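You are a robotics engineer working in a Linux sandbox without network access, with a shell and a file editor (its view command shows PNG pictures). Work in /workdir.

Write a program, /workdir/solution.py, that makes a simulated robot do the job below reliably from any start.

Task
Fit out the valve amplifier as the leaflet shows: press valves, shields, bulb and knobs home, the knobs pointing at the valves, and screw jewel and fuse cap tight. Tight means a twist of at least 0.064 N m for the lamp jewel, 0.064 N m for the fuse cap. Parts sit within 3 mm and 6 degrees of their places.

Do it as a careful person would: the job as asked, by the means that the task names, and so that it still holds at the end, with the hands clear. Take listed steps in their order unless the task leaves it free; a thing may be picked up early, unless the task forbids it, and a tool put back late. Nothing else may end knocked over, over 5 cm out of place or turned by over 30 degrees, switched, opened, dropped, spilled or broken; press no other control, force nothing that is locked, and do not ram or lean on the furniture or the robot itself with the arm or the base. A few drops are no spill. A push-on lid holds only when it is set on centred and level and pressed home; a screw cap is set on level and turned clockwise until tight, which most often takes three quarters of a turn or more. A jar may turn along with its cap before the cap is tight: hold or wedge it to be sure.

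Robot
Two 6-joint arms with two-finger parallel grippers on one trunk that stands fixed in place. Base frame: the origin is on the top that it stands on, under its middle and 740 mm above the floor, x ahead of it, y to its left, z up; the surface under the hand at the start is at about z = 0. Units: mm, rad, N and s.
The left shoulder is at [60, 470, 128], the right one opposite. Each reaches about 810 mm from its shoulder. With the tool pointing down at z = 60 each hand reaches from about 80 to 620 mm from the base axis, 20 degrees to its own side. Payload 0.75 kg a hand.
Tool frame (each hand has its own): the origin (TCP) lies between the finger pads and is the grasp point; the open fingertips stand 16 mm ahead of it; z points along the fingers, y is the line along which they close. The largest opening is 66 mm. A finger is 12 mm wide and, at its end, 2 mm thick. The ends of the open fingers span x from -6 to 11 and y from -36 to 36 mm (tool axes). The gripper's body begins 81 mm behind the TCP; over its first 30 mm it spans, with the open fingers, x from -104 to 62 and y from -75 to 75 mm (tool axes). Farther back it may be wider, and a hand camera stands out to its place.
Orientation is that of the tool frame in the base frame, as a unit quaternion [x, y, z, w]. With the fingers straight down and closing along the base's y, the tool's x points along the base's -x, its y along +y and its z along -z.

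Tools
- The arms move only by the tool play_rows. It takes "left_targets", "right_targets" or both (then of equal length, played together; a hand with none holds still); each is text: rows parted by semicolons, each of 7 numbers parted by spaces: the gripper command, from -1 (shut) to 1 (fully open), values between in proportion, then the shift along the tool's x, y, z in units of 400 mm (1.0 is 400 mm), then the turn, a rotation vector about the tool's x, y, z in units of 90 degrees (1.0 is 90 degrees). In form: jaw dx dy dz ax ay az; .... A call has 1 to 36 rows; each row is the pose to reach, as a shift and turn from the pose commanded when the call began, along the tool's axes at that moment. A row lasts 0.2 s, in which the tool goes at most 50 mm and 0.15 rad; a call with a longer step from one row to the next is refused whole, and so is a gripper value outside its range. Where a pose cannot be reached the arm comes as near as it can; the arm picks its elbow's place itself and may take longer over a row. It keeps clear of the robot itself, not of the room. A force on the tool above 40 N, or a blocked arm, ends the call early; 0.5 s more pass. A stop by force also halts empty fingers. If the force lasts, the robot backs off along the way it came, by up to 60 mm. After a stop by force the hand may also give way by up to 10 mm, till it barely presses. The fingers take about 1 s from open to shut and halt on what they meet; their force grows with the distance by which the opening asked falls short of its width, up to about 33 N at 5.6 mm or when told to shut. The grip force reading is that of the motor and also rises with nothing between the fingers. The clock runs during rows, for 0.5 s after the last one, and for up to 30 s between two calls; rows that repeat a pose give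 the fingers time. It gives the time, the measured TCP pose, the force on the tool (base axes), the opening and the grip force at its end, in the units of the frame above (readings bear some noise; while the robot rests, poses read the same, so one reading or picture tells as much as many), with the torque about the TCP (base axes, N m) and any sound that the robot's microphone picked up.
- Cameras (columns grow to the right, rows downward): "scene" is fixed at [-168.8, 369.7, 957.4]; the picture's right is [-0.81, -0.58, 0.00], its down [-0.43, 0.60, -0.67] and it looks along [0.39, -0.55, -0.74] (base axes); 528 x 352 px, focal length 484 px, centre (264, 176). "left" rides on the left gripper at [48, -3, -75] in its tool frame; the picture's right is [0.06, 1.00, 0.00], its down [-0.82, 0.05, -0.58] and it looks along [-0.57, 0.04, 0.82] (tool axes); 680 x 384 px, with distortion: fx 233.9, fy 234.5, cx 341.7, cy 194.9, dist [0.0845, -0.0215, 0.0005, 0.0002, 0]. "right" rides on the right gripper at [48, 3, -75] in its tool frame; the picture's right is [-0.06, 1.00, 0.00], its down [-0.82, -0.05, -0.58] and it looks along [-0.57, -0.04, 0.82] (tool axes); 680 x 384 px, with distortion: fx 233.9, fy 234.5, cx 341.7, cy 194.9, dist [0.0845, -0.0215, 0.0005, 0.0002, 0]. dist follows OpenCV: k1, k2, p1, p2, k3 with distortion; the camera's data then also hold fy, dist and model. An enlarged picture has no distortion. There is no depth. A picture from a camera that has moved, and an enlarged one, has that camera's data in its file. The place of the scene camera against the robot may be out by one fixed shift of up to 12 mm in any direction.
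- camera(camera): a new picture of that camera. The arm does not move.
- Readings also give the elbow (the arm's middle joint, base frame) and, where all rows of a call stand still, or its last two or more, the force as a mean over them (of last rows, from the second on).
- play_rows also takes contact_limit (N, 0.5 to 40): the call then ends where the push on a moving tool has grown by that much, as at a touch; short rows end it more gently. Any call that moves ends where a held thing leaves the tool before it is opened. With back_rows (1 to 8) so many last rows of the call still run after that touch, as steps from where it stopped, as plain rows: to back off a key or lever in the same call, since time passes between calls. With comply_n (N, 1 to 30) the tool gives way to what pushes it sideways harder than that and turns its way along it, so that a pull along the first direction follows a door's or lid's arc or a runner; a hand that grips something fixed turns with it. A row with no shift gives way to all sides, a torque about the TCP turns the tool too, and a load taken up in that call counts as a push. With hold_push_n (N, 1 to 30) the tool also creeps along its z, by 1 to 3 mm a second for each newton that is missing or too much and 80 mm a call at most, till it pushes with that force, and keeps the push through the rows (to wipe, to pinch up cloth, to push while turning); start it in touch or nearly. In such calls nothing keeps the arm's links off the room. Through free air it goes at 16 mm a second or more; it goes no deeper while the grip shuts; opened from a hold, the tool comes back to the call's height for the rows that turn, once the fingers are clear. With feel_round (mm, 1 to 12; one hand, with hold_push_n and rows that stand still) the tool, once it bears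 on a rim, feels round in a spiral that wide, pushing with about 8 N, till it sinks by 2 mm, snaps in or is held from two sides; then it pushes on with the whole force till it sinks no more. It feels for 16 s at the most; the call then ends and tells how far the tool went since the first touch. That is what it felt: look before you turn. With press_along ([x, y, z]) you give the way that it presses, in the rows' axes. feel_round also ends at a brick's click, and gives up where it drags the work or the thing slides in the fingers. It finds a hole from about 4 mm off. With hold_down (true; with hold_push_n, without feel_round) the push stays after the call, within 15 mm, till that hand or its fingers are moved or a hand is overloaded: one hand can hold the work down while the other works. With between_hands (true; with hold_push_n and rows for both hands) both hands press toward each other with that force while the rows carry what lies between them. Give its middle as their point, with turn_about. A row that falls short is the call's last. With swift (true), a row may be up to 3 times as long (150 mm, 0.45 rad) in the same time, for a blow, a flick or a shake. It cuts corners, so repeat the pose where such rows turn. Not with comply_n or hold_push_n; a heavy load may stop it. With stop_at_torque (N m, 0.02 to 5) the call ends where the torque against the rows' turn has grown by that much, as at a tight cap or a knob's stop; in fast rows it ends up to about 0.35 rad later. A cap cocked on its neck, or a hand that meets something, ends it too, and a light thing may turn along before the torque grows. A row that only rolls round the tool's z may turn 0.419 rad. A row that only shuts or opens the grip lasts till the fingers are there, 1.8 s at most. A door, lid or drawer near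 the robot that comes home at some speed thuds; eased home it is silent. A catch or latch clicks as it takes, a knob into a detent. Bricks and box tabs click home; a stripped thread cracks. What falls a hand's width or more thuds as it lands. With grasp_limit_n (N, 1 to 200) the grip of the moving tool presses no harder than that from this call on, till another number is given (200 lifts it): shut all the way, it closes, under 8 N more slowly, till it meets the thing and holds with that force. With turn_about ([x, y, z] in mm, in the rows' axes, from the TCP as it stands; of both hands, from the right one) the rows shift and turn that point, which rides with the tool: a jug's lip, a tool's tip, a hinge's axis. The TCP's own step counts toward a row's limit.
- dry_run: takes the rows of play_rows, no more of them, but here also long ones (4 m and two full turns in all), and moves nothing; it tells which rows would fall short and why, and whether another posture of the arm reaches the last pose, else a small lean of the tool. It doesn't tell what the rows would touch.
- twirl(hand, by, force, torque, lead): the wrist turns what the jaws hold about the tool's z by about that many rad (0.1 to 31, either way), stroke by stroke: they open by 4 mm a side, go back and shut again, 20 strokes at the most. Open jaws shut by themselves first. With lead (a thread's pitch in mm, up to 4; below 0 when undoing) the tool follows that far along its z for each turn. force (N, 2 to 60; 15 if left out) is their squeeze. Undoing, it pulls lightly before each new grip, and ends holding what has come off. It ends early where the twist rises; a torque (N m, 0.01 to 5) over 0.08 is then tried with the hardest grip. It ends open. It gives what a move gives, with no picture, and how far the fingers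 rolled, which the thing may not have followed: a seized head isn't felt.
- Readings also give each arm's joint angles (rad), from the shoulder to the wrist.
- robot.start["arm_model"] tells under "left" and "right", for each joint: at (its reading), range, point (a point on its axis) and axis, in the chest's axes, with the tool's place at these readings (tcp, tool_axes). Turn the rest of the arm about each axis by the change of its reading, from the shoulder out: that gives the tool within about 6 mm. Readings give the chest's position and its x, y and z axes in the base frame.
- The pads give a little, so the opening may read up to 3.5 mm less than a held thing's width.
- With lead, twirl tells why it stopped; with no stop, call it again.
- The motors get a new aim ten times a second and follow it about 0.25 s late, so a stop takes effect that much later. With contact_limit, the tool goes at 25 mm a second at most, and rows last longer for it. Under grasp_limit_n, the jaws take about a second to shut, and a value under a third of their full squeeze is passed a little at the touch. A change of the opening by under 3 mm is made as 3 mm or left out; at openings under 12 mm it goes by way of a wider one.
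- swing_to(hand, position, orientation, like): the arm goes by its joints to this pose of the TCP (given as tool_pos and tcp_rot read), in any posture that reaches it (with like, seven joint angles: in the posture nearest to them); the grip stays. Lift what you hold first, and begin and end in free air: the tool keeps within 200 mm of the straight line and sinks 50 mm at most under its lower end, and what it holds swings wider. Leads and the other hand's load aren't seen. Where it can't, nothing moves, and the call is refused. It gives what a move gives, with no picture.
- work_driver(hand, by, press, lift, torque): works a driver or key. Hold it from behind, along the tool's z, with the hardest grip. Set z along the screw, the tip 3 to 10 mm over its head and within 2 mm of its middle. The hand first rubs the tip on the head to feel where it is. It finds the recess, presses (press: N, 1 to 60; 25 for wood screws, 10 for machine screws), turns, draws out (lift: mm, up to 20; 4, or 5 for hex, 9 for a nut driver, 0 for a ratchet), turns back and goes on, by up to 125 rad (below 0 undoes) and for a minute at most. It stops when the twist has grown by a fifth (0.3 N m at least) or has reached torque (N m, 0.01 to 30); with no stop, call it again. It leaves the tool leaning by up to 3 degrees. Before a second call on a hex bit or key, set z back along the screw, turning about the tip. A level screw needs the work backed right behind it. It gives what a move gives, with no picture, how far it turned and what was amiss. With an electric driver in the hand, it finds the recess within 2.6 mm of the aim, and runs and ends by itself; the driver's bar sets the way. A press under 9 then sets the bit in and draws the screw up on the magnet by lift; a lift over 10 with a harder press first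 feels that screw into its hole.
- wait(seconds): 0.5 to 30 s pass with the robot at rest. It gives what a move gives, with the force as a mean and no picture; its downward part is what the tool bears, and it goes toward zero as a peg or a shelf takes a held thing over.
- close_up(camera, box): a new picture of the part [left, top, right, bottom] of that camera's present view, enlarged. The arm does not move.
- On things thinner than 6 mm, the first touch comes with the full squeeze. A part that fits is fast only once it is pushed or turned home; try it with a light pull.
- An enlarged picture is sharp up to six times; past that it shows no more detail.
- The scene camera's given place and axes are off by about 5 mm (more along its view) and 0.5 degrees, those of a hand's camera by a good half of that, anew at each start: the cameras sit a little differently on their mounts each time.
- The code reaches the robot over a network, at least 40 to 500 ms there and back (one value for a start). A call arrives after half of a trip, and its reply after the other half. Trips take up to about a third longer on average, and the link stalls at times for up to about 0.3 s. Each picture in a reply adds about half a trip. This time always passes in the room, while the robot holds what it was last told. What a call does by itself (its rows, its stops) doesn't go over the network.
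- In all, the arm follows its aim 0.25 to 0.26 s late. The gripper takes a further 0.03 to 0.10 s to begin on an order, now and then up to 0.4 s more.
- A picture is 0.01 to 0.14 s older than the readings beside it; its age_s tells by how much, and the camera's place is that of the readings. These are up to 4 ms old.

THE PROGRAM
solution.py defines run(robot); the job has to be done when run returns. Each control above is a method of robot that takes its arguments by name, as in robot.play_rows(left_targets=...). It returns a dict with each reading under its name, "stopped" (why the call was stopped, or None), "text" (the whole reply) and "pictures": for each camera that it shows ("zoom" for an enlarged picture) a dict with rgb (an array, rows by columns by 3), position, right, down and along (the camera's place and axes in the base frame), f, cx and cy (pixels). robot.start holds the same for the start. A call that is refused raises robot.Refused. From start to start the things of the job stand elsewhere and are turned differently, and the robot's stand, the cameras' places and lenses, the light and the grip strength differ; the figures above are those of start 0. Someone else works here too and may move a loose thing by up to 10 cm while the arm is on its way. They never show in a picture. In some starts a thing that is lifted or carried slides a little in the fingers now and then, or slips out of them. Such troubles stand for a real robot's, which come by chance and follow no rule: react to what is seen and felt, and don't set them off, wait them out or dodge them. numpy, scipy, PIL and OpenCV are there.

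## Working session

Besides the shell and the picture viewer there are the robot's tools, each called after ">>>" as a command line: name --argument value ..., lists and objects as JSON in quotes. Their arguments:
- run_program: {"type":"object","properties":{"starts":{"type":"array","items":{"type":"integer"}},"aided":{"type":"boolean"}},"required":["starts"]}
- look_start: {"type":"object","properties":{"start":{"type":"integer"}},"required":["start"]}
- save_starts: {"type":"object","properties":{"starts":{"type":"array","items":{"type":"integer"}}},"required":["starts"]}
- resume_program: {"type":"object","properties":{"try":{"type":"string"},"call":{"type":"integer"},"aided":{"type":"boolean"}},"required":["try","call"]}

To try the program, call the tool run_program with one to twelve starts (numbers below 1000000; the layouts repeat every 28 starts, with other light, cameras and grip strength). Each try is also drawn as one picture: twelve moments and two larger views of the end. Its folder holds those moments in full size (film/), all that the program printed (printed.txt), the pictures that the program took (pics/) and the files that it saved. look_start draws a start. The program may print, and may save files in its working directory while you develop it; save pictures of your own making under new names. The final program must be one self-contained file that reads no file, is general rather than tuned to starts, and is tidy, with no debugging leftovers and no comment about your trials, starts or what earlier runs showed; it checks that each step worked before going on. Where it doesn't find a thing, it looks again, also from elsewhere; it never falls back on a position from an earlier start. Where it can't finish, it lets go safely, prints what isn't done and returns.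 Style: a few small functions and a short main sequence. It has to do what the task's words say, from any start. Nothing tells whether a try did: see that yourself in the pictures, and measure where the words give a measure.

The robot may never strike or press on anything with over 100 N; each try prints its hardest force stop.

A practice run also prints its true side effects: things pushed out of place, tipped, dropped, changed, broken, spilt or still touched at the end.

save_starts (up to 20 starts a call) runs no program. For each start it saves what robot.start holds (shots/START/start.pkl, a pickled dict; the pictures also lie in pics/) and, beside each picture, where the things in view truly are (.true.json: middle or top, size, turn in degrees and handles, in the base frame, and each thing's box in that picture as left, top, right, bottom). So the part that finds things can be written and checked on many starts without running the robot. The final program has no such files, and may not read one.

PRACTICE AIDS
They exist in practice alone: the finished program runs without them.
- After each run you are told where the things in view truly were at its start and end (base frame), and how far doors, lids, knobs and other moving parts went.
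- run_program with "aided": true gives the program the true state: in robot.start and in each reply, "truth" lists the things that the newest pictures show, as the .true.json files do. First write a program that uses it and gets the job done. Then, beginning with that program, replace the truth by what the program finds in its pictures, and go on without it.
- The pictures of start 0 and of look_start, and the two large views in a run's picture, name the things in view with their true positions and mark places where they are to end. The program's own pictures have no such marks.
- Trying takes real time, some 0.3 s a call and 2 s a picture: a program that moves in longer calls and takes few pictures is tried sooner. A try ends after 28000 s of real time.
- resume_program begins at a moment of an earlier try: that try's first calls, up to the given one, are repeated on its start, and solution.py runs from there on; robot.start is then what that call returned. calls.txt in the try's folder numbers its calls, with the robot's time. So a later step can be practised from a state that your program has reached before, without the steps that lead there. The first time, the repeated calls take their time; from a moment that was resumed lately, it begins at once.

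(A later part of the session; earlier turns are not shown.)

```bash
cd /workdir && ls && ls dev src && wc -l src/*.py && cat solution.py
```

```text
dev
old
pics
runs
shots
solution.py
src
start0
view
dev:
__pycache__
ba0.pkl
ba0.py
ba1.py
ba2.pkl
ba2.py
ba3.py
bench.pkl
build.py
cal.py
err0.pkl
err0.py
err1.py
err2.py
err3.py
exp.py
final.py
fing.pkl
fing.py
fing2.py
fr.py
full.py
geo.py
geo2.py
gt.pkl
hook.py
lib.py
man.py
mk_bench.py
montage.py
per.py
plot.py
sh.py
show.py
show2.py
showlog.py
sol.py
stiff.py
summ.py
t_box.py
t_cal.py
t_cal2.py
t_col.py
t_find.py
t_fp.py
t_h.py
t_h2.py
t_h3.py
t_i.py
t_i2.py
t_i3.py
t_i4.py
t_i5.py
t_i6.py
t_j.py
t_k.py
t_kn.py
t_l.py
t_load.py
t_m.py
t_marg.py
t_plan.py
t_plan2.py
t_reach.py
t_snap.py
t_snap2.py
t_survey.py
t_v.py
tracing.py
vis.py

src:
a_base.py
b_models.py
c_vision.py
d_arm.py
e_cal.py
f_plan.py
g_take.py
h_fit.py
   68 src/a_base.py
  137 src/b_models.py
  199 src/c_vision.py
  210 src/d_arm.py
   79 src/e_cal.py
  101 src/f_plan.py
   97 src/g_take.py
  192 src/h_fit.py
 1083 total
import sys; sys.path.insert(0,'/workdir/dev')

import tracing as tr
from hook import Proxy,S,save,sol
RESUME=None
def run(robot):
    robot=Proxy(robot); first=0; fails=0
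    try:
        if RESUME: arm,bench=tr.restore(robot,'/workdir/runs/%s/ck%d.pkl'%RESUME); first=RESUME[1]
        else:
            arm,bench=sol.Arm(robot),sol.Bench(); sol.calibrate(arm); sol.survey(arm,bench)
        for i,(kind,place) in list(enumerate([(k,p) for k in sol.KINDS for p in k.places]))[first:]:
            tr.checkpoint(arm,bench,i); tr.say(kind.name,place)
            try: sol.fit_part(arm,bench,kind,place)
            except sol.Trouble as e:
                print(i,'FAILED'); tr.say('FAILED',e); bench.fitted.append((kind,sol.upright((*place,kind.home)))); fails+=1
                if fails>1: break
        arm.travel((-120,0,170,0,20)); S['tag']='end'; arm.look()
    finally: save()
```

```bash
cd /workdir && cat src/a_base.py src/b_models.py src/c_vision.py
```

```text
"""Fits out the valve amplifier with the right arm and its hand camera.

Lengths are in mm. Places are given in the chassis frame: its origin lies on the chassis top in the
row of sockets, x runs from the front panel to the valves, y along the row and z up. A stance is
(x, y, z, yaw, pitch): where the working point of the hand is, and how the hand is turned and leans
outward, in degrees.
"""
import re
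from dataclasses import dataclass

import cv2
import numpy as np
from numpy.linalg import inv, norm
from scipy.optimize import least_squares
from scipy.spatial.transform import Rotation


class Trouble(Exception):
    """A step that could not be done."""


# ---------------------------------------------------------------- geometry

def pose_of(turn=(0, 0, 0), shift=(0, 0, 0)):
    """The 4x4 pose with this rotation vector and translation."""
    pose = np.eye(4)
    pose[:3, :3], pose[:3, 3] = cv2.Rodrigues(np.array(turn, float))[0], shift
    return pose


def pose_from_axes(axes, position):
    return pose_of(Rotation.from_matrix(np.transpose(axes)).as_rotvec(), position)


def turn_of(pose):
    return Rotation.from_matrix(pose[:3, :3]).as_rotvec()


def apply(pose, points):
    return np.asarray(points, float) @ pose[:3, :3].T + pose[:3, 3]


def heading(vector):
    return np.degrees(np.arctan2(vector[1], vector[0]))


def wrap(degrees):
    return (degrees + 180) % 360 - 180


def upright(position, yaw=0):
    return pose_of((0, 0, np.radians(yaw)), position)


def tool_pose(stance, tip):
    """The pose of the tool whose point tip is at the stance."""
    lean = pose_of((0, np.radians(180 - stance[4]), 0))
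    return upright(stance[:3], stance[3]) @ lean @ pose_of(shift=-np.asarray(tip))


def stance_of(tool, tip):
    return np.r_[apply(tool, tip), heading(tool[:3, 1]) - 90, np.degrees(np.arctan2(-tool[2, 0], -tool[2, 2]))]


def raised(stance, height):
    return stance + np.array([0, 0, height, 0, 0])


# ---------------------------------------------------------------- what things look like
# An edge list has one row for each point: place, tangent (the inside lies to its left) and the
# weights on red, green and blue by which the inside exceeds the outside.

LIGHT, DARK = np.full(3, 1 / 3), np.full(3, -1 / 3)
REDDER, YELLOWER, BLUER = (0.6, -1, 0), (0.5, 0.7, -1), (-1.5, -1.5, 3)
SILVER, MICA, GLASS, SMOKE = (170, 165, 155), (110, 103, 93), (170, 158, 140), (112, 98, 80)
SLATE, BLACK = (54, 52, 50), (46, 38, 29)
RUBY, BROWN, CREAM = (173, 46, 44), (80, 47, 24), (200, 188, 148)

TABLE = -51.5
SMALL_SOCKETS = [(0, 126), (0, 80), (0, 34)]
LARGE_SOCKETS = [(0, -18), (0, -70), (0, -124)]
SHAFTS = [(-56.1, y) for y in (128, 84, 40, -4, -48)]
PILOT, FUSE_HOLDER = (-56.1, -91), (-56.1, -133)


def arc(centre, radius, count, colour, first=0, last=360):
    angles = np.radians(np.linspace(first, last, count, endpoint=False))
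    cos, sin, flat = np.cos(angles), np.sin(angles), np.zeros(count)
    return np.c_[centre + radius * np.c_[cos, sin, flat], -sin, cos, flat, np.tile(colour, (count, 1))]


def line(start, end, count, colour):
    way = np.subtract(end, start)
    points = start + (np.arange(count)[:, None] + 0.5) / count * way
    return np.c_[points, np.tile(np.r_[way / norm(way), colour], (count, 1))]


def chassis_edges():
    """Socket rims and flanges, the red panel, the shafts with their marks and the lamp holder."""
    edges = [arc((*PILOT, 11), 9.6, 24, LIGHT)]
    for sockets, height, rim, flange in ((SMALL_SOCKETS, 9.4, 10.65, 15.6), (LARGE_SOCKETS, 15.4, 16.05, 20.15)):
        for socket in sockets:
            edges += [arc((*socket, height), rim, 40, LIGHT), arc((*socket, 0.8), flange, 16, BLUER, 90, 270)]
    panel = [(-29.1, -151.7, 0), (-29.1, 151.7, 0), (-78.8, 151.7, 0), (-78.8, -151.7, 0)]
    edges += [line(panel[k - 1], panel[k], (20, 100)[k % 2], REDDER) for k in range(4)]
    for x, y in SHAFTS:
        edges += [arc((x, y, 12.5), 3, 8, YELLOWER, -90, 90),
                  line((-36, y + 0.4, 0), (-31, y + 0.4, 0), 5, DARK),
                  line((-31, y - 0.4, 0), (-36, y - 0.4, 0), 5, DARK)]
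    return np.concatenate(edges)


def finger_edges(opening):
    """The outer side, the end and the inner side of both fingers, in the tool frame."""
    sides = [((16.12, 19.6, -23.77), (8.52, 4.4, 12.52), 24), ((7.79, -0.09, 16), (0.6, -0.14, 16), 4),
             ((-2.43, 0.1, 12.71), (-22.04, 5.67, -39.89), 30)]
    finger = np.concatenate([line(*side, DARK) for side in sides])
    finger[:, 1] += opening / 2
    return np.r_[finger, finger * (1, -1, 1, -1, 1, -1, 1, 1, 1)]


def lathe(*profile):
    """The points of a convex round solid, from (height, radius) pairs."""
    return np.concatenate([arc((0, 0, z), radius, 36, LIGHT)[:, :3] for z, radius in profile])


def prism(half_plan, *heights):
    """The points of a convex solid that is mirrored about its x axis."""
    return np.array([(x, side * y, z) for x, y in half_plan for side in (1, -1) for z in heights], float)


@dataclass(eq=False)
class Kind:
    """A kind of part. Its own frame has the origin in the middle of its foot."""
    name: str
    places: list      # where on the chassis the parts go
    lookout: tuple    # the stance from which its stock is seen
    foot: float       # height of the foot over the table while it is in stock
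    radius: float
    height: float
    grasp: float      # height of the pads' middle over the foot
    width: float      # the opening that a good grip reads
    entry: float      # height of the foot when it first meets its place
    home: float       # height of the foot when it is in, before any screwing
    fixing: str       # "snap", "drop" or "screw"
    solids: list      # (points, colour) from the top down; one with no colour only hides the rest
    force: float = 7  # newtons that it is pressed with at the most
    drag: float = 0   # newtons that it may take to lead it in
    hole: float = 0   # width of the hole in its top
    pointed: bool = False

    @property
    def gape(self):
        """How far the fingers open to take it."""
        return self.width + (17 if self.pointed else 13)

    @property
    def pitch(self):
        """The lean of the hand that suits it best."""
        return 20 if self.fixing == "screw" else 0

    @property
    def depth(self):
        return self.entry - self.home

    @property
    def tall(self):
        """Whether a push on its foot easily swivels it between the fingers."""
        return self.height > 50

    def swivel(self, lean, turn=0):
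        """Its motion when it leans and turns by these angles about the point between the pads."""
        return pose_of((0, lean, turn), (0, 0, self.grasp)) @ pose_of(shift=(0, 0, -self.grasp))


OVER_TRAY, OVER_BOARD, OVER_KNOBS = (-70, 105, 210, 90, 25), (5, -135, 250, -90, 18), (-205, -5, 240, 0, 5)
OCTAL_MICA, OCTAL_BASE = lathe((44.5, 13.6)), lathe((14.5, 15.6), (35, 16))

KINDS = [
    Kind("small valve", SMALL_SOCKETS, OVER_TRAY, 13, 10.5, 59, 23, 19.2, 9.4, 0.7, "snap", [
        (lathe((47.8, 10.4), (53, 8.9), (56, 6), (57, 2)), SILVER), (lathe((40, 9.3)), MICA),
        (lathe((9.5, 10.4), (47.5, 10.4)), SMOKE)], force=24, drag=9),
    Kind("shield", SMALL_SOCKETS, OVER_BOARD, 8, 12.9, 64, 45, 23.8, 60, 0, "snap", [
        (lathe((64, 6.9)), BLACK), (lathe((64, 12.9)), SILVER)], force=30, hole=16),
    Kind("power valve", LARGE_SOCKETS[:2], OVER_TRAY, 6, 16, 86, 48, 27.6, 15.4, 0, "snap", [
        (lathe((76.5, 14.6), (82.6, 12.6), (86, 4)), SILVER), (lathe((46, 11), (70, 13.6)), None),
        (OCTAL_MICA, MICA), (OCTAL_BASE, BLACK)], force=30, drag=7),
    Kind("rectifier", LARGE_SOCKETS[2:], OVER_TRAY, 6, 18.5, 101, 60, 35.4, 15.4, 0, "snap", [
        (lathe((92.3, 13.5), (98.7, 11), (101, 4)), SILVER), (lathe((46, 11), (86, 13)), None),
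        (OCTAL_MICA, MICA), (OCTAL_BASE, BROWN)], force=30, drag=7),
    Kind("bulb", [PILOT], OVER_BOARD, 8, 5, 27, 20, 8.7, 11, -1.5, "snap", [
        (lathe((14.1, 4.7), (17.2, 5.2), (23.6, 5.1), (27.2, 3.1)), GLASS), (lathe((10.8, 6)), BROWN)], force=22),
    Kind("jewel", [PILOT], OVER_BOARD, 8, 10.3, 24, 13, 19.8, 25.5, 12, "screw", [
        (lathe((16.7, 8.6), (18.7, 8.7), (23.5, 5.3), (24, 1)), RUBY)]),
    Kind("fuse", [FUSE_HOLDER], OVER_BOARD, 8, 3.1, 32, 26, 5.1, 17, -1.8, "drop", [
        (lathe((31.6, 3.1), (32, 2.5)), SILVER), (lathe((11, 3), (31.4, 3)), GLASS)]),
    Kind("fuse cap", [FUSE_HOLDER], OVER_BOARD, 8, 9.5, 18, 12, 17.7, 30, 19.5, "screw", [
        (lathe((18, 9.5)), SLATE), (lathe((1, 9.4), (18, 9.5)), BLACK)]),
    Kind("knob", SHAFTS, OVER_KNOBS, 0, 19, 16, 12.5, 10.3, 12.5, 3.4, "snap", [
        (prism([(1, 0.5), (17.4, 0.5)], 16), BLACK),
        (prism([(-12.7, 4), (-1, 5.4), (3, 5.3), (18.7, 1.1)], 1, 15.5), CREAM),
        (lathe((0, 10), (4.2, 10)), CREAM)], force=26, drag=5, pointed=True),
]


# ---------------------------------------------------------------- seeing

def tone(colours):
    """Colours in a space where brightness counts for less than hue."""
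    logs = np.log(colours + 10)
    return logs - 0.7 * logs.mean(-1, keepdims=True)


class Picture:
    """A picture from the hand camera. Points are given to it in the camera's frame."""

    def __init__(self, shot, joints, opening):
        self.colours = cv2.GaussianBlur(shot["rgb"].astype(np.float32), (0, 0), 0.7)
        self.focal = np.array([shot["f"], shot.get("fy", shot["f"])])
        self.centre = np.array([shot["cx"], shot["cy"]]) - 0.5
        self.distortion = shot.get("dist", (0, 0))[:2]
        self.joints, self.opening = joints, opening
        self.camera = np.eye(4)

    def project(self, points):
        flat = points[..., :2] / np.maximum(points[..., 2:], 1)
        squared = np.minimum(flat[..., :1] ** 2 + flat[..., 1:] ** 2, 2.8)
        bend = 1 + self.distortion[0] * squared + self.distortion[1] * squared ** 2
        return flat * bend * self.focal + self.centre

    def sample(self, pixels):
        """Colours at a 2-D array of pixels; NaN where nothing can be seen."""
        return cv2.remap(self.colours, pixels.astype(np.float32), None, cv2.INTER_LINEAR, borderValue=[np.nan] * 3)

    def hide(self, points):
        hull = cv2.convexHull(self.project(points).astype(np.int32))
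        cv2.fillConvexPoly(self.colours, hull, [np.nan] * 3)

    def trace(self, edges, pose):
        """The pixels of the edges of a thing at this pose, and their outward normals."""
        pixels = self.project(apply(pose, edges[:, :3]))
        along = self.project(apply(pose, edges[:, :3] + 0.05 * edges[:, 3:6])) - pixels
        return pixels, np.c_[-along[:, 1], along[:, 0]] / (norm(along, axis=1)[:, None] + 1e-12)

    def steps(self, edges, pose, reach, least):
        """The strongest colour step within reach pixels across each edge point, where there is one."""
        pixels, normals = self.trace(edges, pose)
        offsets = np.arange(-reach - 1.5, reach + 1.51, 0.5)
        across = pixels[:, None] + offsets[:, None] * normals[:, None]
        along = (normals[:, ::-1] * (1, -1))[:, None]
        colours = sum(self.sample(across + k * along) for k in (-1.2, 0, 1.2)) / 3
        profile = np.einsum("nsc,nc->ns", colours, edges[:, 6:])
        drop = profile[:, :-4] - profile[:, 4:]
        best = np.clip(np.nan_to_num(drop).argmax(1), 1, drop.shape[1] - 2)
        before, peak, after = (drop[np.arange(len(best)), best + k] for k in (-1, 0, 1))
        fraction = np.clip(0.5 * (before - after) / np.minimum(before - 2 * peak + after, -1e-6), -1, 1)
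        found = (peak > least) & (peak >= before) & (peak >= after)
        spots = pixels + (offsets[best + 2] + fraction / 2)[:, None] * normals
        return edges[found, :3], spots[found], normals[found]

    def outline(self, kind, pose, count):
        """The visible outline of a part at this pose, as an edge list with colours for weights."""
        edges, covers = [], []
        for points, colour in kind.solids:
            pixels = self.project(apply(pose, points)).astype(np.float32)
            hull = cv2.convexHull(pixels, clockwise=True, returnPoints=False)[:, 0]
            if colour is not None:
                ring = np.r_[hull, hull[0]]
                run = np.r_[0, np.cumsum(norm(np.diff(pixels[ring], axis=0), axis=1))]
                at = (np.arange(count) + 0.5) / count * run[-1]
                side = np.searchsorted(run, at) - 1
                way = points[ring[side + 1]] - points[ring[side]]
                places = points[ring[side]] + way * ((at - run[side]) / np.diff(run)[side])[:, None]
                seen = [all(cv2.pointPolygonTest(cover, tuple(pixel), True) < -1 for cover in covers)
                        for pixel in self.project(apply(pose, places))]
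                edges.append(np.c_[places, way / norm(way, axis=1)[:, None], np.tile(colour, (count, 1))][seen])
            covers.append(pixels[hull])
        return np.concatenate(edges)

    def likeness(self, kind, pose, shifts=((0, 0, 0),), slack=0.0):
        """How well (up to 1) a part shows at each shift along its own axes, give or take slack mm."""
        pose = inv(self.camera) @ pose
        edges = self.outline(kind, pose, 32)
        gap = max(1.5, slack * self.focal[0] / max(pose[2, 3], 1)) * self.trace(edges, pose)[1]
        pixels = self.project(apply(pose, edges[:, :3]) + (shifts @ pose[:3, :3].T)[:, None])
        wanted = tone(edges[:, 6:]).astype(np.float32)
        inside, outside = (norm(tone(self.sample(pixels + side * gap)) - wanted, axis=2) for side in (-1, 1))
        return np.nan_to_num(np.clip((outside - inside) / (0.05 + inside / 2), -1, 1)).mean(1)

    def crispness(self, kind, pose):
        """How much (up to 1) of a part's outline lies on sharp edges, whatever their colours."""
        pose = inv(self.camera) @ pose
        pixels, normals = self.trace(self.outline(kind, pose, 32), pose)
        gap = max(1.5, 0.4 * self.focal[0] / pose[2, 3]) * normals
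        inner, across, outer = norm(np.diff(tone(self.sample(pixels + np.multiply.outer((-3, -1, 1, 3), gap))), axis=0), axis=2)
        sharp = np.clip((across - np.minimum(inner, outer)) / 0.08, -1, 1)
        return np.nansum(sharp) / max(np.isfinite(sharp).sum(), len(sharp) / 2)

    def contrasts(self, kind, pose):
        """The outline of a part, weighted by how its colours differ from what lies around it."""
        edges = self.outline(kind, pose, 64)
        pixels, normals = self.trace(edges, pose)
        around = self.sample((pixels + 1.5 * self.focal[0] / pose[2, 3] * normals)[None])[0]
        edges[:, 6:] = (edges[:, 6:] - around) / (norm(edges[:, 6:] - around, axis=1)[:, None] + 1)
        return edges


def fit(views, place, spread, reaches, least=8):
    """Finds the parameters for which a thing at place(parameters) lies on the edges in the pictures.

    views are pairs of a picture and a function that gives the edge list for a pose; spread is the
    parameters' prior spread about zero. Returns them, their covariance and how many points agree.
    """
    spread = np.array(spread, float)
    values = np.zeros(len(spread))
    for reach in reaches:
        poses = [place(values + change) for change in np.r_[[0 * spread], np.diag(1e-3 * spread)]]
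        errors = []
        for picture, shape in views:
            points, spots, normals = picture.steps(shape(poses[0]), poses[0], reach, least)
            errors.append([((picture.project(apply(pose, points)) - spots) * normals).sum(1) for pose in poses])
        errors = np.concatenate(errors, axis=1)
        error, slope = errors[0], (errors[1:] - errors[0]).T / 1e-3
        step, scale = np.zeros(len(spread)), max(reach / 3, 0.4)
        for soft in (1.5, 1.5, 1, 1, 1, 1):
            weight = 1 / (1 + ((error + slope @ step) / (scale * soft)) ** 2) ** 2 / (2 * scale) ** 2
            normal = slope.T @ (weight[:, None] * slope) + np.eye(len(spread))
            step = -np.linalg.solve(normal, slope.T @ (weight * error) + values / spread)
        values = values + step * spread
    return values, inv(normal) * np.outer(spread, spread), np.sum(np.abs(error + slope @ step) < 0.7)


def grid(*spans):
    """All combinations of the values from -extent to extent, for each (extent, step)."""
    axes = [step * np.arange(-round(extent / step), round(extent / step) + 1) for extent, step in spans]
    return np.stack(np.meshgrid(*axes, indexing="ij"), -1).reshape(-1, len(axes))


def score_of(match):
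    return match[0]


def search(picture, kind, pose, shifts, turns, slack):
    """The best match among these shifts and turns from the pose: (likeness, pose)."""
    turns = turns if kind.pointed else [0]
    scores = np.array([picture.likeness(kind, pose @ upright((0, 0, 0), turn), shifts, slack) for turn in turns])
    turn, shift = np.unravel_index(scores.argmax(), scores.shape)
    return scores.max(), pose @ upright((0, 0, 0), turns[turn]) @ pose_of(shift=shifts[shift])


def refine(picture, kind, pose, spread, lean=1e-4):
    """Fits a part from near this pose: (likeness, pose). It may shift by about spread mm along its axes and lean."""
    def moved(values):
        return pose @ pose_of(shift=values[:3]) @ kind.swivel(values[3], values[4] * kind.pointed)

    to_camera = inv(picture.camera)
    pixel = picture.focal[0] / apply(to_camera @ pose, (0, 0, kind.grasp))[2]
    reaches = np.maximum(pixel * np.array([1.5, 1, 0.6, 0.4, 0.3]), 1.2)
    views = [(picture, lambda seen: picture.contrasts(kind, seen))]
    best = moved(fit(views, lambda values: to_camera @ moved(values), (*spread, lean, 0.2), reaches)[0])
    return picture.likeness(kind, best, slack=0.4)[0], best


def best_match(picture, kind, guesses, spread, lean=1e-4):
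    """The best of the fits from these poses: (likeness plus crispness, pose)."""
    matches = [refine(picture, kind, guess, spread, lean) for guess in guesses]
    return max(((likeness + picture.crispness(kind, pose), pose) for likeness, pose in matches), key=score_of)


def sightings(picture, kind, foot):
    """Parts of this kind anywhere on the table in view, the likeliest first: (likeness, pose)."""
    cells = grid((330, 30), (420, 30), (0, 1)) + (-45, 0, TABLE + foot)
    pixels = picture.project(apply(inv(picture.camera), cells))
    in_view = (np.abs(pixels - (340, 192)) < (360, 212)).all(1)
    on_chassis = (np.abs(cells[:, :2]) < (70, 145)).all(1)
    shifts = grid((15, 2), (15, 2), (0, 1))
    rough = [search(picture, kind, upright(cell), shifts, range(0, 360, 30), 1.5) for cell in cells[in_view & ~on_chassis]]
    found = []
    for _, pose in sorted(rough, key=score_of, reverse=True)[:4 * len(kind.places) + 4]:
        pose = search(picture, kind, pose, grid((10, 1), (10, 1), (0, 1)), range(-30, 211, 15), 0.7)[1]
        found.append(refine(picture, kind, pose, (2, 2, 0.1)))
    kept = []
    for likeness, pose in sorted(found, key=score_of, reverse=True):
        if all(norm(pose[:2, 3] - other[:2, 3]) > 20 for _, other in kept):
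            kept.append((likeness, pose))
    return kept


def red_panel(picture):
    """The rough pose of the chassis, from its red panel seen in plan."""
    plan = grid((300, 2), (400, 2), (0, 1)) + (380, -220, -TABLE)
    pixels = picture.project(apply(inv(picture.camera), plan)).reshape(301, 401, 2)
    red, green, blue = picture.sample(pixels).transpose(2, 0, 1)
    mask = ((red > 1.45 * green + 3) & (green < 1.3 * blue + 3)).astype(np.float32)
    matches = []
    for yaw in range(-40, 41, 2):
        local = apply(upright((0, 0, 0), -yaw), grid((170, 2), (170, 2), (0, 1)))
        beyond = (np.abs(local[:, :2]) - (25, 152)).max(1).reshape(171, 171)
        panel, border = beyond < 0, (beyond > 0) & (beyond < 14)
        score = cv2.filter2D(mask, -1, panel / panel.sum() - border / border.sum(), borderType=cv2.BORDER_CONSTANT)
        matches.append((score.max(), upright(plan[score.argmax()], yaw) @ pose_of(shift=(54, 0, 0))))
    return max(matches, key=score_of)
```

```bash
cd /workdir && cat src/d_arm.py src/e_cal.py src/f_plan.py
```

```text
# ---------------------------------------------------------------- the arm

JOINTS = [0, 1, 3, 4, 5, 6]                        # the readings that belong to real joints
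STIFFNESS = np.array([70, 270, 270, 55, 120, 20])  # N m a radian
PADS, FINGERTIPS, WRIST = np.array([3.0, 0, 12]), (3.5, 0, 16), (0, 0, -200)
REACH = 595                                        # from the shoulder to the wrist
CLEAR = 124                                        # the height at which the hand passes over everything
FINGER = np.array([(-1.2, -0.3, 16), (7.8, -0.3, 16), (-1.2, 3.5, 16), (8.3, 3.5, 16),
                   (-26, 6.7, -50), (18.2, 6.7, -34), (19, 25, -34), (-26, 30, -50)])


class Kinematics:
    def __init__(self, start):
        model = start["arm_model"]["right"]
        chest = pose_from_axes(start["chest axes"], start["chest position"])
        axes = np.array(model["axis"])[JOINTS] @ chest[:3, :3].T
        self.axes = axes / norm(axes, axis=1)[:, None]
        self.points = apply(chest, np.array(model["point"])[JOINTS])
        self.at, self.limits = np.array(model["at"])[JOINTS], np.array(model["range"])[JOINTS]
        self.tool = chest @ pose_from_axes(model["tool_axes"], model["tcp"])

    def forward(self, joints):
        """The tool's pose and Jacobian."""
        pose, axes, points = np.eye(4), [], []
        for axis, point, angle in zip(self.axes, self.points, joints - self.at):
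            axes.append(pose[:3, :3] @ axis)
            points.append(apply(pose, point))
            pose = pose @ pose_of(axis * angle, point) @ pose_of(shift=-point)
        pose = pose @ self.tool
        return pose, np.r_[np.cross(axes, pose[:3, 3] - points).T, np.transpose(axes)]

    def inverse(self, goal, joints):
        """The joint angles near these that put the tool at the goal."""
        for _ in range(60):
            pose, jacobian = self.forward(joints)
            error = np.r_[goal[:3, 3] - pose[:3, 3], 200 * turn_of(goal @ inv(pose))]
            if norm(error) < 0.01:
                break
            jacobian[3:] *= 200
            step = np.linalg.solve(jacobian.T @ jacobian + 25 * np.eye(6), jacobian.T @ error)
            joints = np.clip(joints + step * min(1, 0.4 / np.abs(step).max()), *self.limits.T)
        return joints


class Arm:
    """The right arm, moved by where it truly is rather than by where it reads."""

    def __init__(self, robot):
        self.robot, self.kinematics = robot, Kinematics(robot.start)
        self.chassis = np.eye(4)       # the chassis frame in the base frame
        self.offsets = np.zeros(6)     # true joint angles less their readings
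        self.hand = pose_of(shift=(0, -0.3, -1.2))  # the true tool frame in that of the joints' model
        self.tip, self.jaw = PADS, 1.0
        self.sounds = []
        self.sense = np.zeros(6)       # the way that each joint turned last
        self.trim = np.zeros(3)        # the shift that makes up for the arm's error at this place
        self.read(robot.start)
        self.forget_goal()
        self.adrift = False            # whether a stop has changed the commanded pose
        self.lens = robot.start["pictures"]["right"]
        self.read_mount = self.mount = inv(self.reading) @ self.camera_reading(self.lens)

    @staticmethod
    def camera_reading(shot):
        return pose_from_axes([shot["right"], shot["down"], shot["along"]], shot["position"])

    def read(self, reply):
        self.reading = pose_of(Rotation.from_quat(reply["right_tcp_rot"]).as_rotvec(), reply["right_tool_pos"])
        self.joints = self.kinematics.inverse(self.reading, np.array(reply["right_joint angles"])[JOINTS])
        self.opening, self.stopped = reply["right_opening"], reply.get("stopped")
        self.force, self.twist = reply["right_contact_force"][2], reply["right_torque"][2]
        self.sounds += re.findall(r"\w+", " ".join(re.findall("heard: (.*)", reply.get("text", ""))))

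    def snapped(self):
        """Whether a snap was heard and no pop after it."""
        return [sound for sound in self.sounds if sound in ("snap", "pop")][-1:] == ["snap"]

    def forget_goal(self):
        self.command, self.goal, self.push = self.reading, self.stance(), 0

    def tool(self, joints):
        """The tool's true pose at these joint readings."""
        return inv(self.chassis) @ self.kinematics.forward(joints + self.offsets)[0] @ self.hand

    def stance(self):
        return self.unwound(stance_of(self.tool(self.joints), self.tip))

    def shoulder(self):
        return apply(inv(self.chassis), self.kinematics.points[1])

    def unwound(self, stance):
        """The same stance, with its yaw within half a turn of the way that the arm points."""
        way = heading(stance[:3] - self.shoulder())
        return np.r_[stance[:3], way + wrap(stance[3] - way), stance[4]]

    def within_reach(self, stance):
        """The stance, drawn toward the shoulder as far as the arm's length demands."""
        wrist = apply(tool_pose(stance, self.tip), WRIST) - self.shoulder()
        share = min(1, np.sqrt(REACH ** 2 - wrist[2] ** 2) / norm(wrist[:2]))
        return stance + np.r_[(share - 1) * wrist[:2], 0, 0, 0]

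    def work_at(self, tip):
        """Makes this point of the tool frame the one that stances refer to."""
        self.goal = np.r_[apply(tool_pose(self.goal, self.tip), tip), self.goal[3:]]
        self.tip = np.array(tip, float)

    def play(self, poses, **options):
        """Plays tool poses, as they read."""
        for first in range(0, len(poses), 36):
            batch = poses[first:first + 36]
            steps = [inv(self.command) @ pose for pose in batch]
            rows = [np.r_[self.jaw, step[:3, 3] / 400, turn_of(step) / (np.pi / 2)] for step in steps]
            text = ";".join(" ".join(f"{value:.5f}" for value in row) for row in rows)
            self.read(self.robot.play_rows(right_targets=text, **options))
            self.command = batch[-1]
            if self.stopped:
                self.forget_goal()
                self.adrift = True
                break

    def feel(self):
        """Bears down lightly and feels round for a hole."""
        self.play([self.command] * 3, hold_push_n=5, feel_round=4, press_along=(-self.command[2, :3]).tolist())
        self.forget_goal()
        self.adrift = True

    def grip(self, opening):
        self.jaw = np.clip(opening / 33 - 1, -1, 1)
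        self.play([self.command])

    def aim(self, joints, push):
        """The pose to command so that the soft joints come to these readings and push down."""
        tool, jacobian = self.kinematics.forward(joints)
        lag_forward = np.array([-1, 2.5, 0, -1.5, -3, -2]) / 1000
        lag_back = np.array([1, -0.088 * jacobian[2, 1] - 8.6, 18, 1.5, 3, 2]) / 1000
        lag = (lag_forward + lag_back) / 2 + self.sense * (lag_forward - lag_back) / 2
        lever = (jacobian[2] + np.cross(jacobian[3:].T, tool[:3, :3] @ self.tip)[:, 2]) / 1000
        return self.kinematics.forward(joints - lag - lever * push / STIFFNESS)[0]

    def move(self, goal, step=30, push=0, rest=0, **options):
        """Goes straight to a stance in rows of step mm, to end pushing down with push newtons."""
        def joints_for(stance, near):
            pose = self.chassis @ tool_pose(self.within_reach(stance), self.tip) @ inv(self.hand)
            return self.kinematics.inverse(pose, near + self.offsets) - self.offsets

        goal = np.array(goal, float)
        way = goal - self.goal
        count = int(np.ceil(max(norm(way[:3]) / step, norm(way[3:]) / 6, abs(push - self.push) / 5, 1)))
        joints, poses = joints_for(self.goal, self.joints), [self.command]
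        for share in np.arange(1, count + 1) / count:
            joints, before = joints_for(self.goal + share * way, joints), joints
            self.sense = np.clip(self.sense + (joints - before) / 0.001, -1, 1)
            trim = pose_of(shift=self.chassis[:3, :3] @ self.trim)
            poses += rows_between(poses[-1], trim @ self.aim(joints, self.push + share * (push - self.push)))
        self.goal, self.push = goal, push
        self.play(poses[1:] + poses[-1:] * rest, **options)

    def travel(self, goal):
        """Rises clear of everything and goes over a stance."""
        self.trim = np.zeros(3)
        if self.goal[2] < CLEAR - 5:
            self.move(raised(self.goal, CLEAR - self.goal[2]))
        if self.adrift:
            turn = Rotation.from_matrix(self.command[:3, :3]).as_quat()
            self.read(self.robot.swing_to(hand="right", position=self.command[:3, 3].tolist(), orientation=turn.tolist(),
                                          like=np.insert(self.joints, 2, 0).tolist()))
            self.adrift = False
        self.move(raised(np.array(goal, float), max(0, CLEAR - goal[2])), rest=1)

    def lower(self, goal, *heights):
        """Comes down through these heights over a stance, trimming away the error at each."""
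        for height in heights:
            self.move(raised(goal, height), step=15)
            self.trim = self.trim + (raised(goal, height) - self.stance())[:3] * (0.7, 0.7, 0.5)

    def look(self, box=None):
        """A picture of the whole view or of a box in it, with the fingers left in."""
        if box is None:
            shot = self.robot.camera(camera="right")["pictures"]["right"]
        else:
            shot = self.robot.close_up(camera="right", box=[int(edge) for edge in box])["pictures"]["zoom"]
        joints = self.kinematics.inverse(self.camera_reading(shot) @ inv(self.read_mount), self.joints)
        picture = Picture(shot, joints, self.opening)
        picture.camera = self.tool(joints) @ self.mount
        return picture

    def look_past_fingers(self, box):
        picture = self.look(box)
        for side in (1, -1):
            picture.hide(apply(inv(self.mount), (FINGER + (0, self.opening / 2, 0)) * (1, side, 1)))
        return picture

    def look_at(self, kind, pose, margin):
        """An enlarged picture of a part at this pose and of margin mm around it."""
        corners = grid(*[(kind.radius + margin,) * 2] * 2, (kind.height / 2,) * 2) + (0, 0, kind.height / 2)
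        corners = apply(inv(self.tool(self.joints) @ self.mount) @ pose, corners)
        pixels = Picture(self.lens, self.joints, self.opening).project(corners)
        half = np.array([680, 384]) * np.clip(np.max(np.ptp(pixels, axis=0) / (1360, 768)), 0.1, 0.5)
        middle = np.clip((pixels.min(0) + pixels.max(0)) / 2, half, (680, 384) - half)
        return self.look_past_fingers(np.r_[middle - half, middle + half])


def rows_between(start, end):
    """Poses from start to end, no farther apart than a row can go."""
    turn, shift = turn_of(end @ inv(start)), end[:3, 3] - start[:3, 3]
    count = int(max(norm(shift) / 46, norm(turn) / 0.14)) + 1
    return [pose_of(turn * share, start[:3, 3] + shift * share) @ pose_of(turn_of(start))
            for share in np.arange(1, count + 1) / count]


# ---------------------------------------------------------------- calibration

PIVOT = pose_of(shift=(0, 0, 100))  # a point ahead of the camera, about which its errors are reckoned


def find_mount(arm):
    """Finds where the camera sits on the hand, from the dark fingers against the wall."""
    arm.move((266, -527, 287, -50, 35), rest=1)
    views = []
    for opening in (66, 22, 44):
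        arm.grip(opening)
        views.append((arm.look(), lambda _, edges=finger_edges(arm.opening): edges))
    arm.grip(66)

    def mount(values):
        return pose_of(values[:3], arm.read_mount[:3, 3] + values[3:]) @ pose_of(turn_of(arm.read_mount))

    values, _, agree = fit(views, lambda values: inv(mount(values)), [0.006] * 3 + [5] * 3, (30, 25, 20, 12, 6, 3, 2, 1.2), 15)
    if agree < 120:
        raise Trouble("the fingers were not found in the hand camera")
    arm.mount = mount(values)


def find_chassis(arm):
    """Finds the chassis roughly and returns the picture that showed it."""
    for x, y in ((330, -240), (260, -200), (380, -300)):
        arm.move((x, y, 314, 0, 0), rest=1)
        picture = arm.look()
        score, chassis = red_panel(picture)
        if score > 0.3:
            arm.chassis = chassis
            arm.forget_goal()
            return picture
    raise Trouble("the chassis was not found")


def sight(picture, expected, extent):
    """Fits the chassis from first guesses up to extent mm off: (its pose from PIVOT, covariance, points that agree)."""
    edges, fits = chassis_edges(), []
    for x, y, roll in grid((extent, 12), (extent, 12), (extent / 170, 0.07)):
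        guess = pose_of((0, 0, roll), (x, y, 0)) @ expected
        values, covariance, agree = fit([(picture, lambda _: edges)], lambda v: PIVOT @ pose_of(v[:3], v[3:]) @ guess,
                                        [0.05] * 3 + [9] * 3, (12, 9, 7, 5, 3, 2, 1.5, 1.2))
        fits.append((pose_of(values[:3], values[3:]) @ guess, covariance, agree))
    return max(fits, key=lambda result: result[2])


def calibrate(arm):
    """Finds the chassis and the joints' offsets together, from views of the chassis from all round."""
    find_mount(arm)
    picture = find_chassis(arm)
    chassis, hand, sights = arm.chassis, arm.hand, []
    spread = np.array([0.1, 20, 20, 10, 0.002, 0.01, 0.01, 0.05, 0.03, 0.05] + [0.003] * 3 + [0.3] * 3)

    def misfit(scaled):
        values = scaled * spread
        arm.chassis = chassis @ pose_of((0, 0, values[0]), values[1:4])
        arm.offsets, arm.hand = values[4:10], hand @ arm.mount @ pose_of(values[10:13], values[13:]) @ inv(arm.mount)
        errors = [(weight, inv(seen @ arm.tool(joints) @ arm.mount @ PIVOT)) for joints, seen, weight in sights]
        return np.concatenate([scaled] + [weight @ np.r_[turn_of(error), error[:3, 3]] for weight, error in errors])

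    scaled = np.zeros(len(spread))
    for stance in (None, (-25, -70, 134, -45, 0), (-142, -60, 116, 0, 30), (-77, -34, 115, 60, 25),
                   (-20, 30, 134, 80, 0), (-30, 70, 94, 10, 0), (-30, -60, 94, 0, 0)):
        if stance:
            arm.move(stance, rest=1)
            picture = arm.look()
        expected = inv(arm.tool(picture.joints) @ arm.mount @ PIVOT)
        seen, covariance, agree = sight(picture, expected, 12 if len(sights) < 4 else 0)
        if agree >= 200:
            weight = np.linalg.cholesky(inv(2 * covariance + np.diag([0.0008] * 3 + [0.15] * 3) ** 2)).T
            sights.append((picture.joints, seen, weight))
            scaled = least_squares(misfit, scaled, loss="soft_l1", f_scale=2, max_nfev=8).x
            misfit(scaled)
            arm.goal = arm.stance()
    if len(sights) < 5:
        raise Trouble("the chassis was not seen well enough to work on it")


# ---------------------------------------------------------------- room for the hand

class Bench:
    """Where the parts are: (kind, pose) for the loose ones and for those that are fitted."""

    def __init__(self):
        self.loose, self.fitted = [], []
        self.tried = []  # the stances in which the hand has gone for parts

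    def wanted(self, kind):
        return len(kind.places) - sum(other is kind for other, _ in self.fitted)

    def missing(self, kind):
        return self.wanted(kind) - sum(other is kind for other, _ in self.loose)

    def obstacles(self, but):
        """Rounded boxes (x, y, half length, half width, rounding, top) for all that is not at but."""
        boxes = [(0, 0, 78, 151, 2, 0), (58, -75, 16, 39, 2, 48), (58, 71, 14, 29, 2, 38), (58, 131, 0, 0, 13, 48),
                 (-86, 117, 9, 16, 2, TABLE + 4), (-86, -117, 9, 16, 2, TABLE + 4)]
        for kind, pose in self.loose + self.fitted:
            if norm(pose[:2, 3] - but[:2]) > 8:
                discs = ((-7, 6.5), (0, 7), (8, 5), (15, 4)) if kind.pointed else ((0, kind.radius),)
                boxes += [(*apply(pose, (x, 0, 0))[:2], 0, 0, radius, pose[2, 3] + kind.height) for x, radius in discs]
        # The leaflet leans back behind the chassis, but not where a part stands.
        right = max([-330] + [pose[1, 3] + 50 for _, pose in self.loose if pose[0, 3] > 110 and pose[1, 3] < 0])
        for x in range(115, 260, 15):
            boxes.append((x + 100, (330 + right) / 2, 98, (330 - right) / 2, 2, TABLE + 1.8 * (x - 100)))
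        return np.array(boxes)


def hand_points(opening):
    """Points on the fingers, their rail, the camera and the motor block, in the tool frame."""
    points = [grid((22, 22), (79, 8), (0, 1)) + (0, 0, -73), grid((11, 11), (18, 9), (0, 1)) + (53, 0, -73),
              grid((27, 9), (32, 8), (0, 1)) + (-88, 0, -97)]
    for back in range(0, 90, 8):
        outside, half = min(2 + 0.42 * back, 26), min(4.5 + 0.38 * back, 29)
        section = grid((half, half / 2), (outside / 2, outside / 2), (0, 1)) + (3 - 0.05 * back, (opening + outside) / 2, 16 - back)
        points += [section, section * (1, -1, 1)]
    return np.concatenate(points)


def clearance(arm, stance, hand, obstacles):
    """The hand's gap to the obstacles and the arm's base at a stance, or less where the arm is near its limits."""
    tool = tool_pose(stance, PADS)
    points = apply(tool, hand)[:, None]
    beside = norm(np.maximum(np.abs(points[..., :2] - obstacles[:, :2]) - obstacles[:, 2:4], 0), axis=2) - obstacles[:, 4]
    over = points[..., 2] - obstacles[:, 5]
    gap = np.where(over > 0, np.hypot(np.maximum(beside, 0), over), beside).min()
    wrist = apply(tool, WRIST) - arm.shoulder()
    to_base = norm((points - arm.shoulder())[..., :2], axis=2).min() - 86
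    stretch, fold = REACH + 5 - norm(wrist + (0, 0, 55)), norm(wrist[:2] * (1, 0.63)) - 120
    return min(gap, to_base, stretch, fold, 165 - abs(wrap(stance[3] - heading(wrist))))


def stances(arm, bench, kind, foot, yaws, pitch, opening):
    """(clearance, stance) for gripping a part that has its foot here, for each yaw."""
    hand, obstacles = hand_points(opening), bench.obstacles(foot)
    height = kind.grasp + kind.pointed * abs(pitch) / 15  # leaning fingers must still clear a knob's skirt
    options = [arm.unwound(np.r_[foot + (0, 0, height), yaw, pitch]) for yaw in yaws]
    return [(clearance(arm, stance, hand, obstacles), stance) for stance in options]


def plan(arm, bench, kind, pose, place):
    """The roomiest and plainest way to take a part and to fit it: (merit, clearance, stance) for each."""
    def best(foot, yaws, pitch, opening, pointer):
        merits = []
        for gap, stance in stances(arm, bench, kind, foot, yaws, pitch, opening):
            awkward = abs(stance[3] - heading(foot - arm.shoulder())) / 50 + abs(pitch - kind.pitch) / 15
            askew = kind.pointed * abs(wrap(2 * (stance[3] - pointer))) / 20
            failed = sum(norm((stance - other) / (10, 10, 10, 25, 8)) < 1 for other in bench.tried)
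            merits.append((min(gap, 7) + 3 * min(gap - 3, 0) - awkward - askew - 2 * failed, gap, stance))
        return max(merits, key=score_of)

    all_round, pointer = np.arange(0, 360, 10), heading(pose[:3, 0])
    ways = [(pointer + flip + np.arange(-40, 41, 10), [flip]) for flip in (0, 180)]
    pairs = [(best(pose[:3, 3], taking, pitch, kind.gape, pointer),
              best(np.r_[place, kind.home], fitting, pitch, kind.width + 9, 0))
             for pitch in range(-10, 41, 10) for taking, fitting in (ways if kind.pointed else [(all_round,) * 2])]
    return max(pairs, key=lambda pair: pair[0][0] + pair[1][0])


def free_spot(arm, bench, kind, yaw, pitch):
    """The place on the table before the chassis with the most room to stand a part on."""
    def room(spot):
        gap = stances(arm, bench, kind, spot, [yaw], pitch, kind.gape)[0][0]
        return min([gap + 45, 60] + [norm(spot - pose[:3, 3]) for _, pose in bench.loose])

    return max(grid((30, 30), (90, 30), (0, 1)) + (-180, 0, TABLE), key=room)


def sweep(arm, bench, kind, place, pitch):
    """The widest free stroke for screwing at a place: its first and last yaw."""
    yaws = heading(np.r_[place, 0] - arm.shoulder()) + np.arange(-100, 101, 5)
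    free = [gap > 3 for gap, _ in stances(arm, bench, kind, np.r_[place, kind.home - 3], yaws, pitch, kind.width + 7)]
    spans = [(last - first, yaws[last], yaws[first]) for last in range(len(yaws)) for first in range(last)
             if all(free[first:last + 1])]
    if not spans:
        raise Trouble("there is no room to turn it")
    return max(spans)[1:]
```

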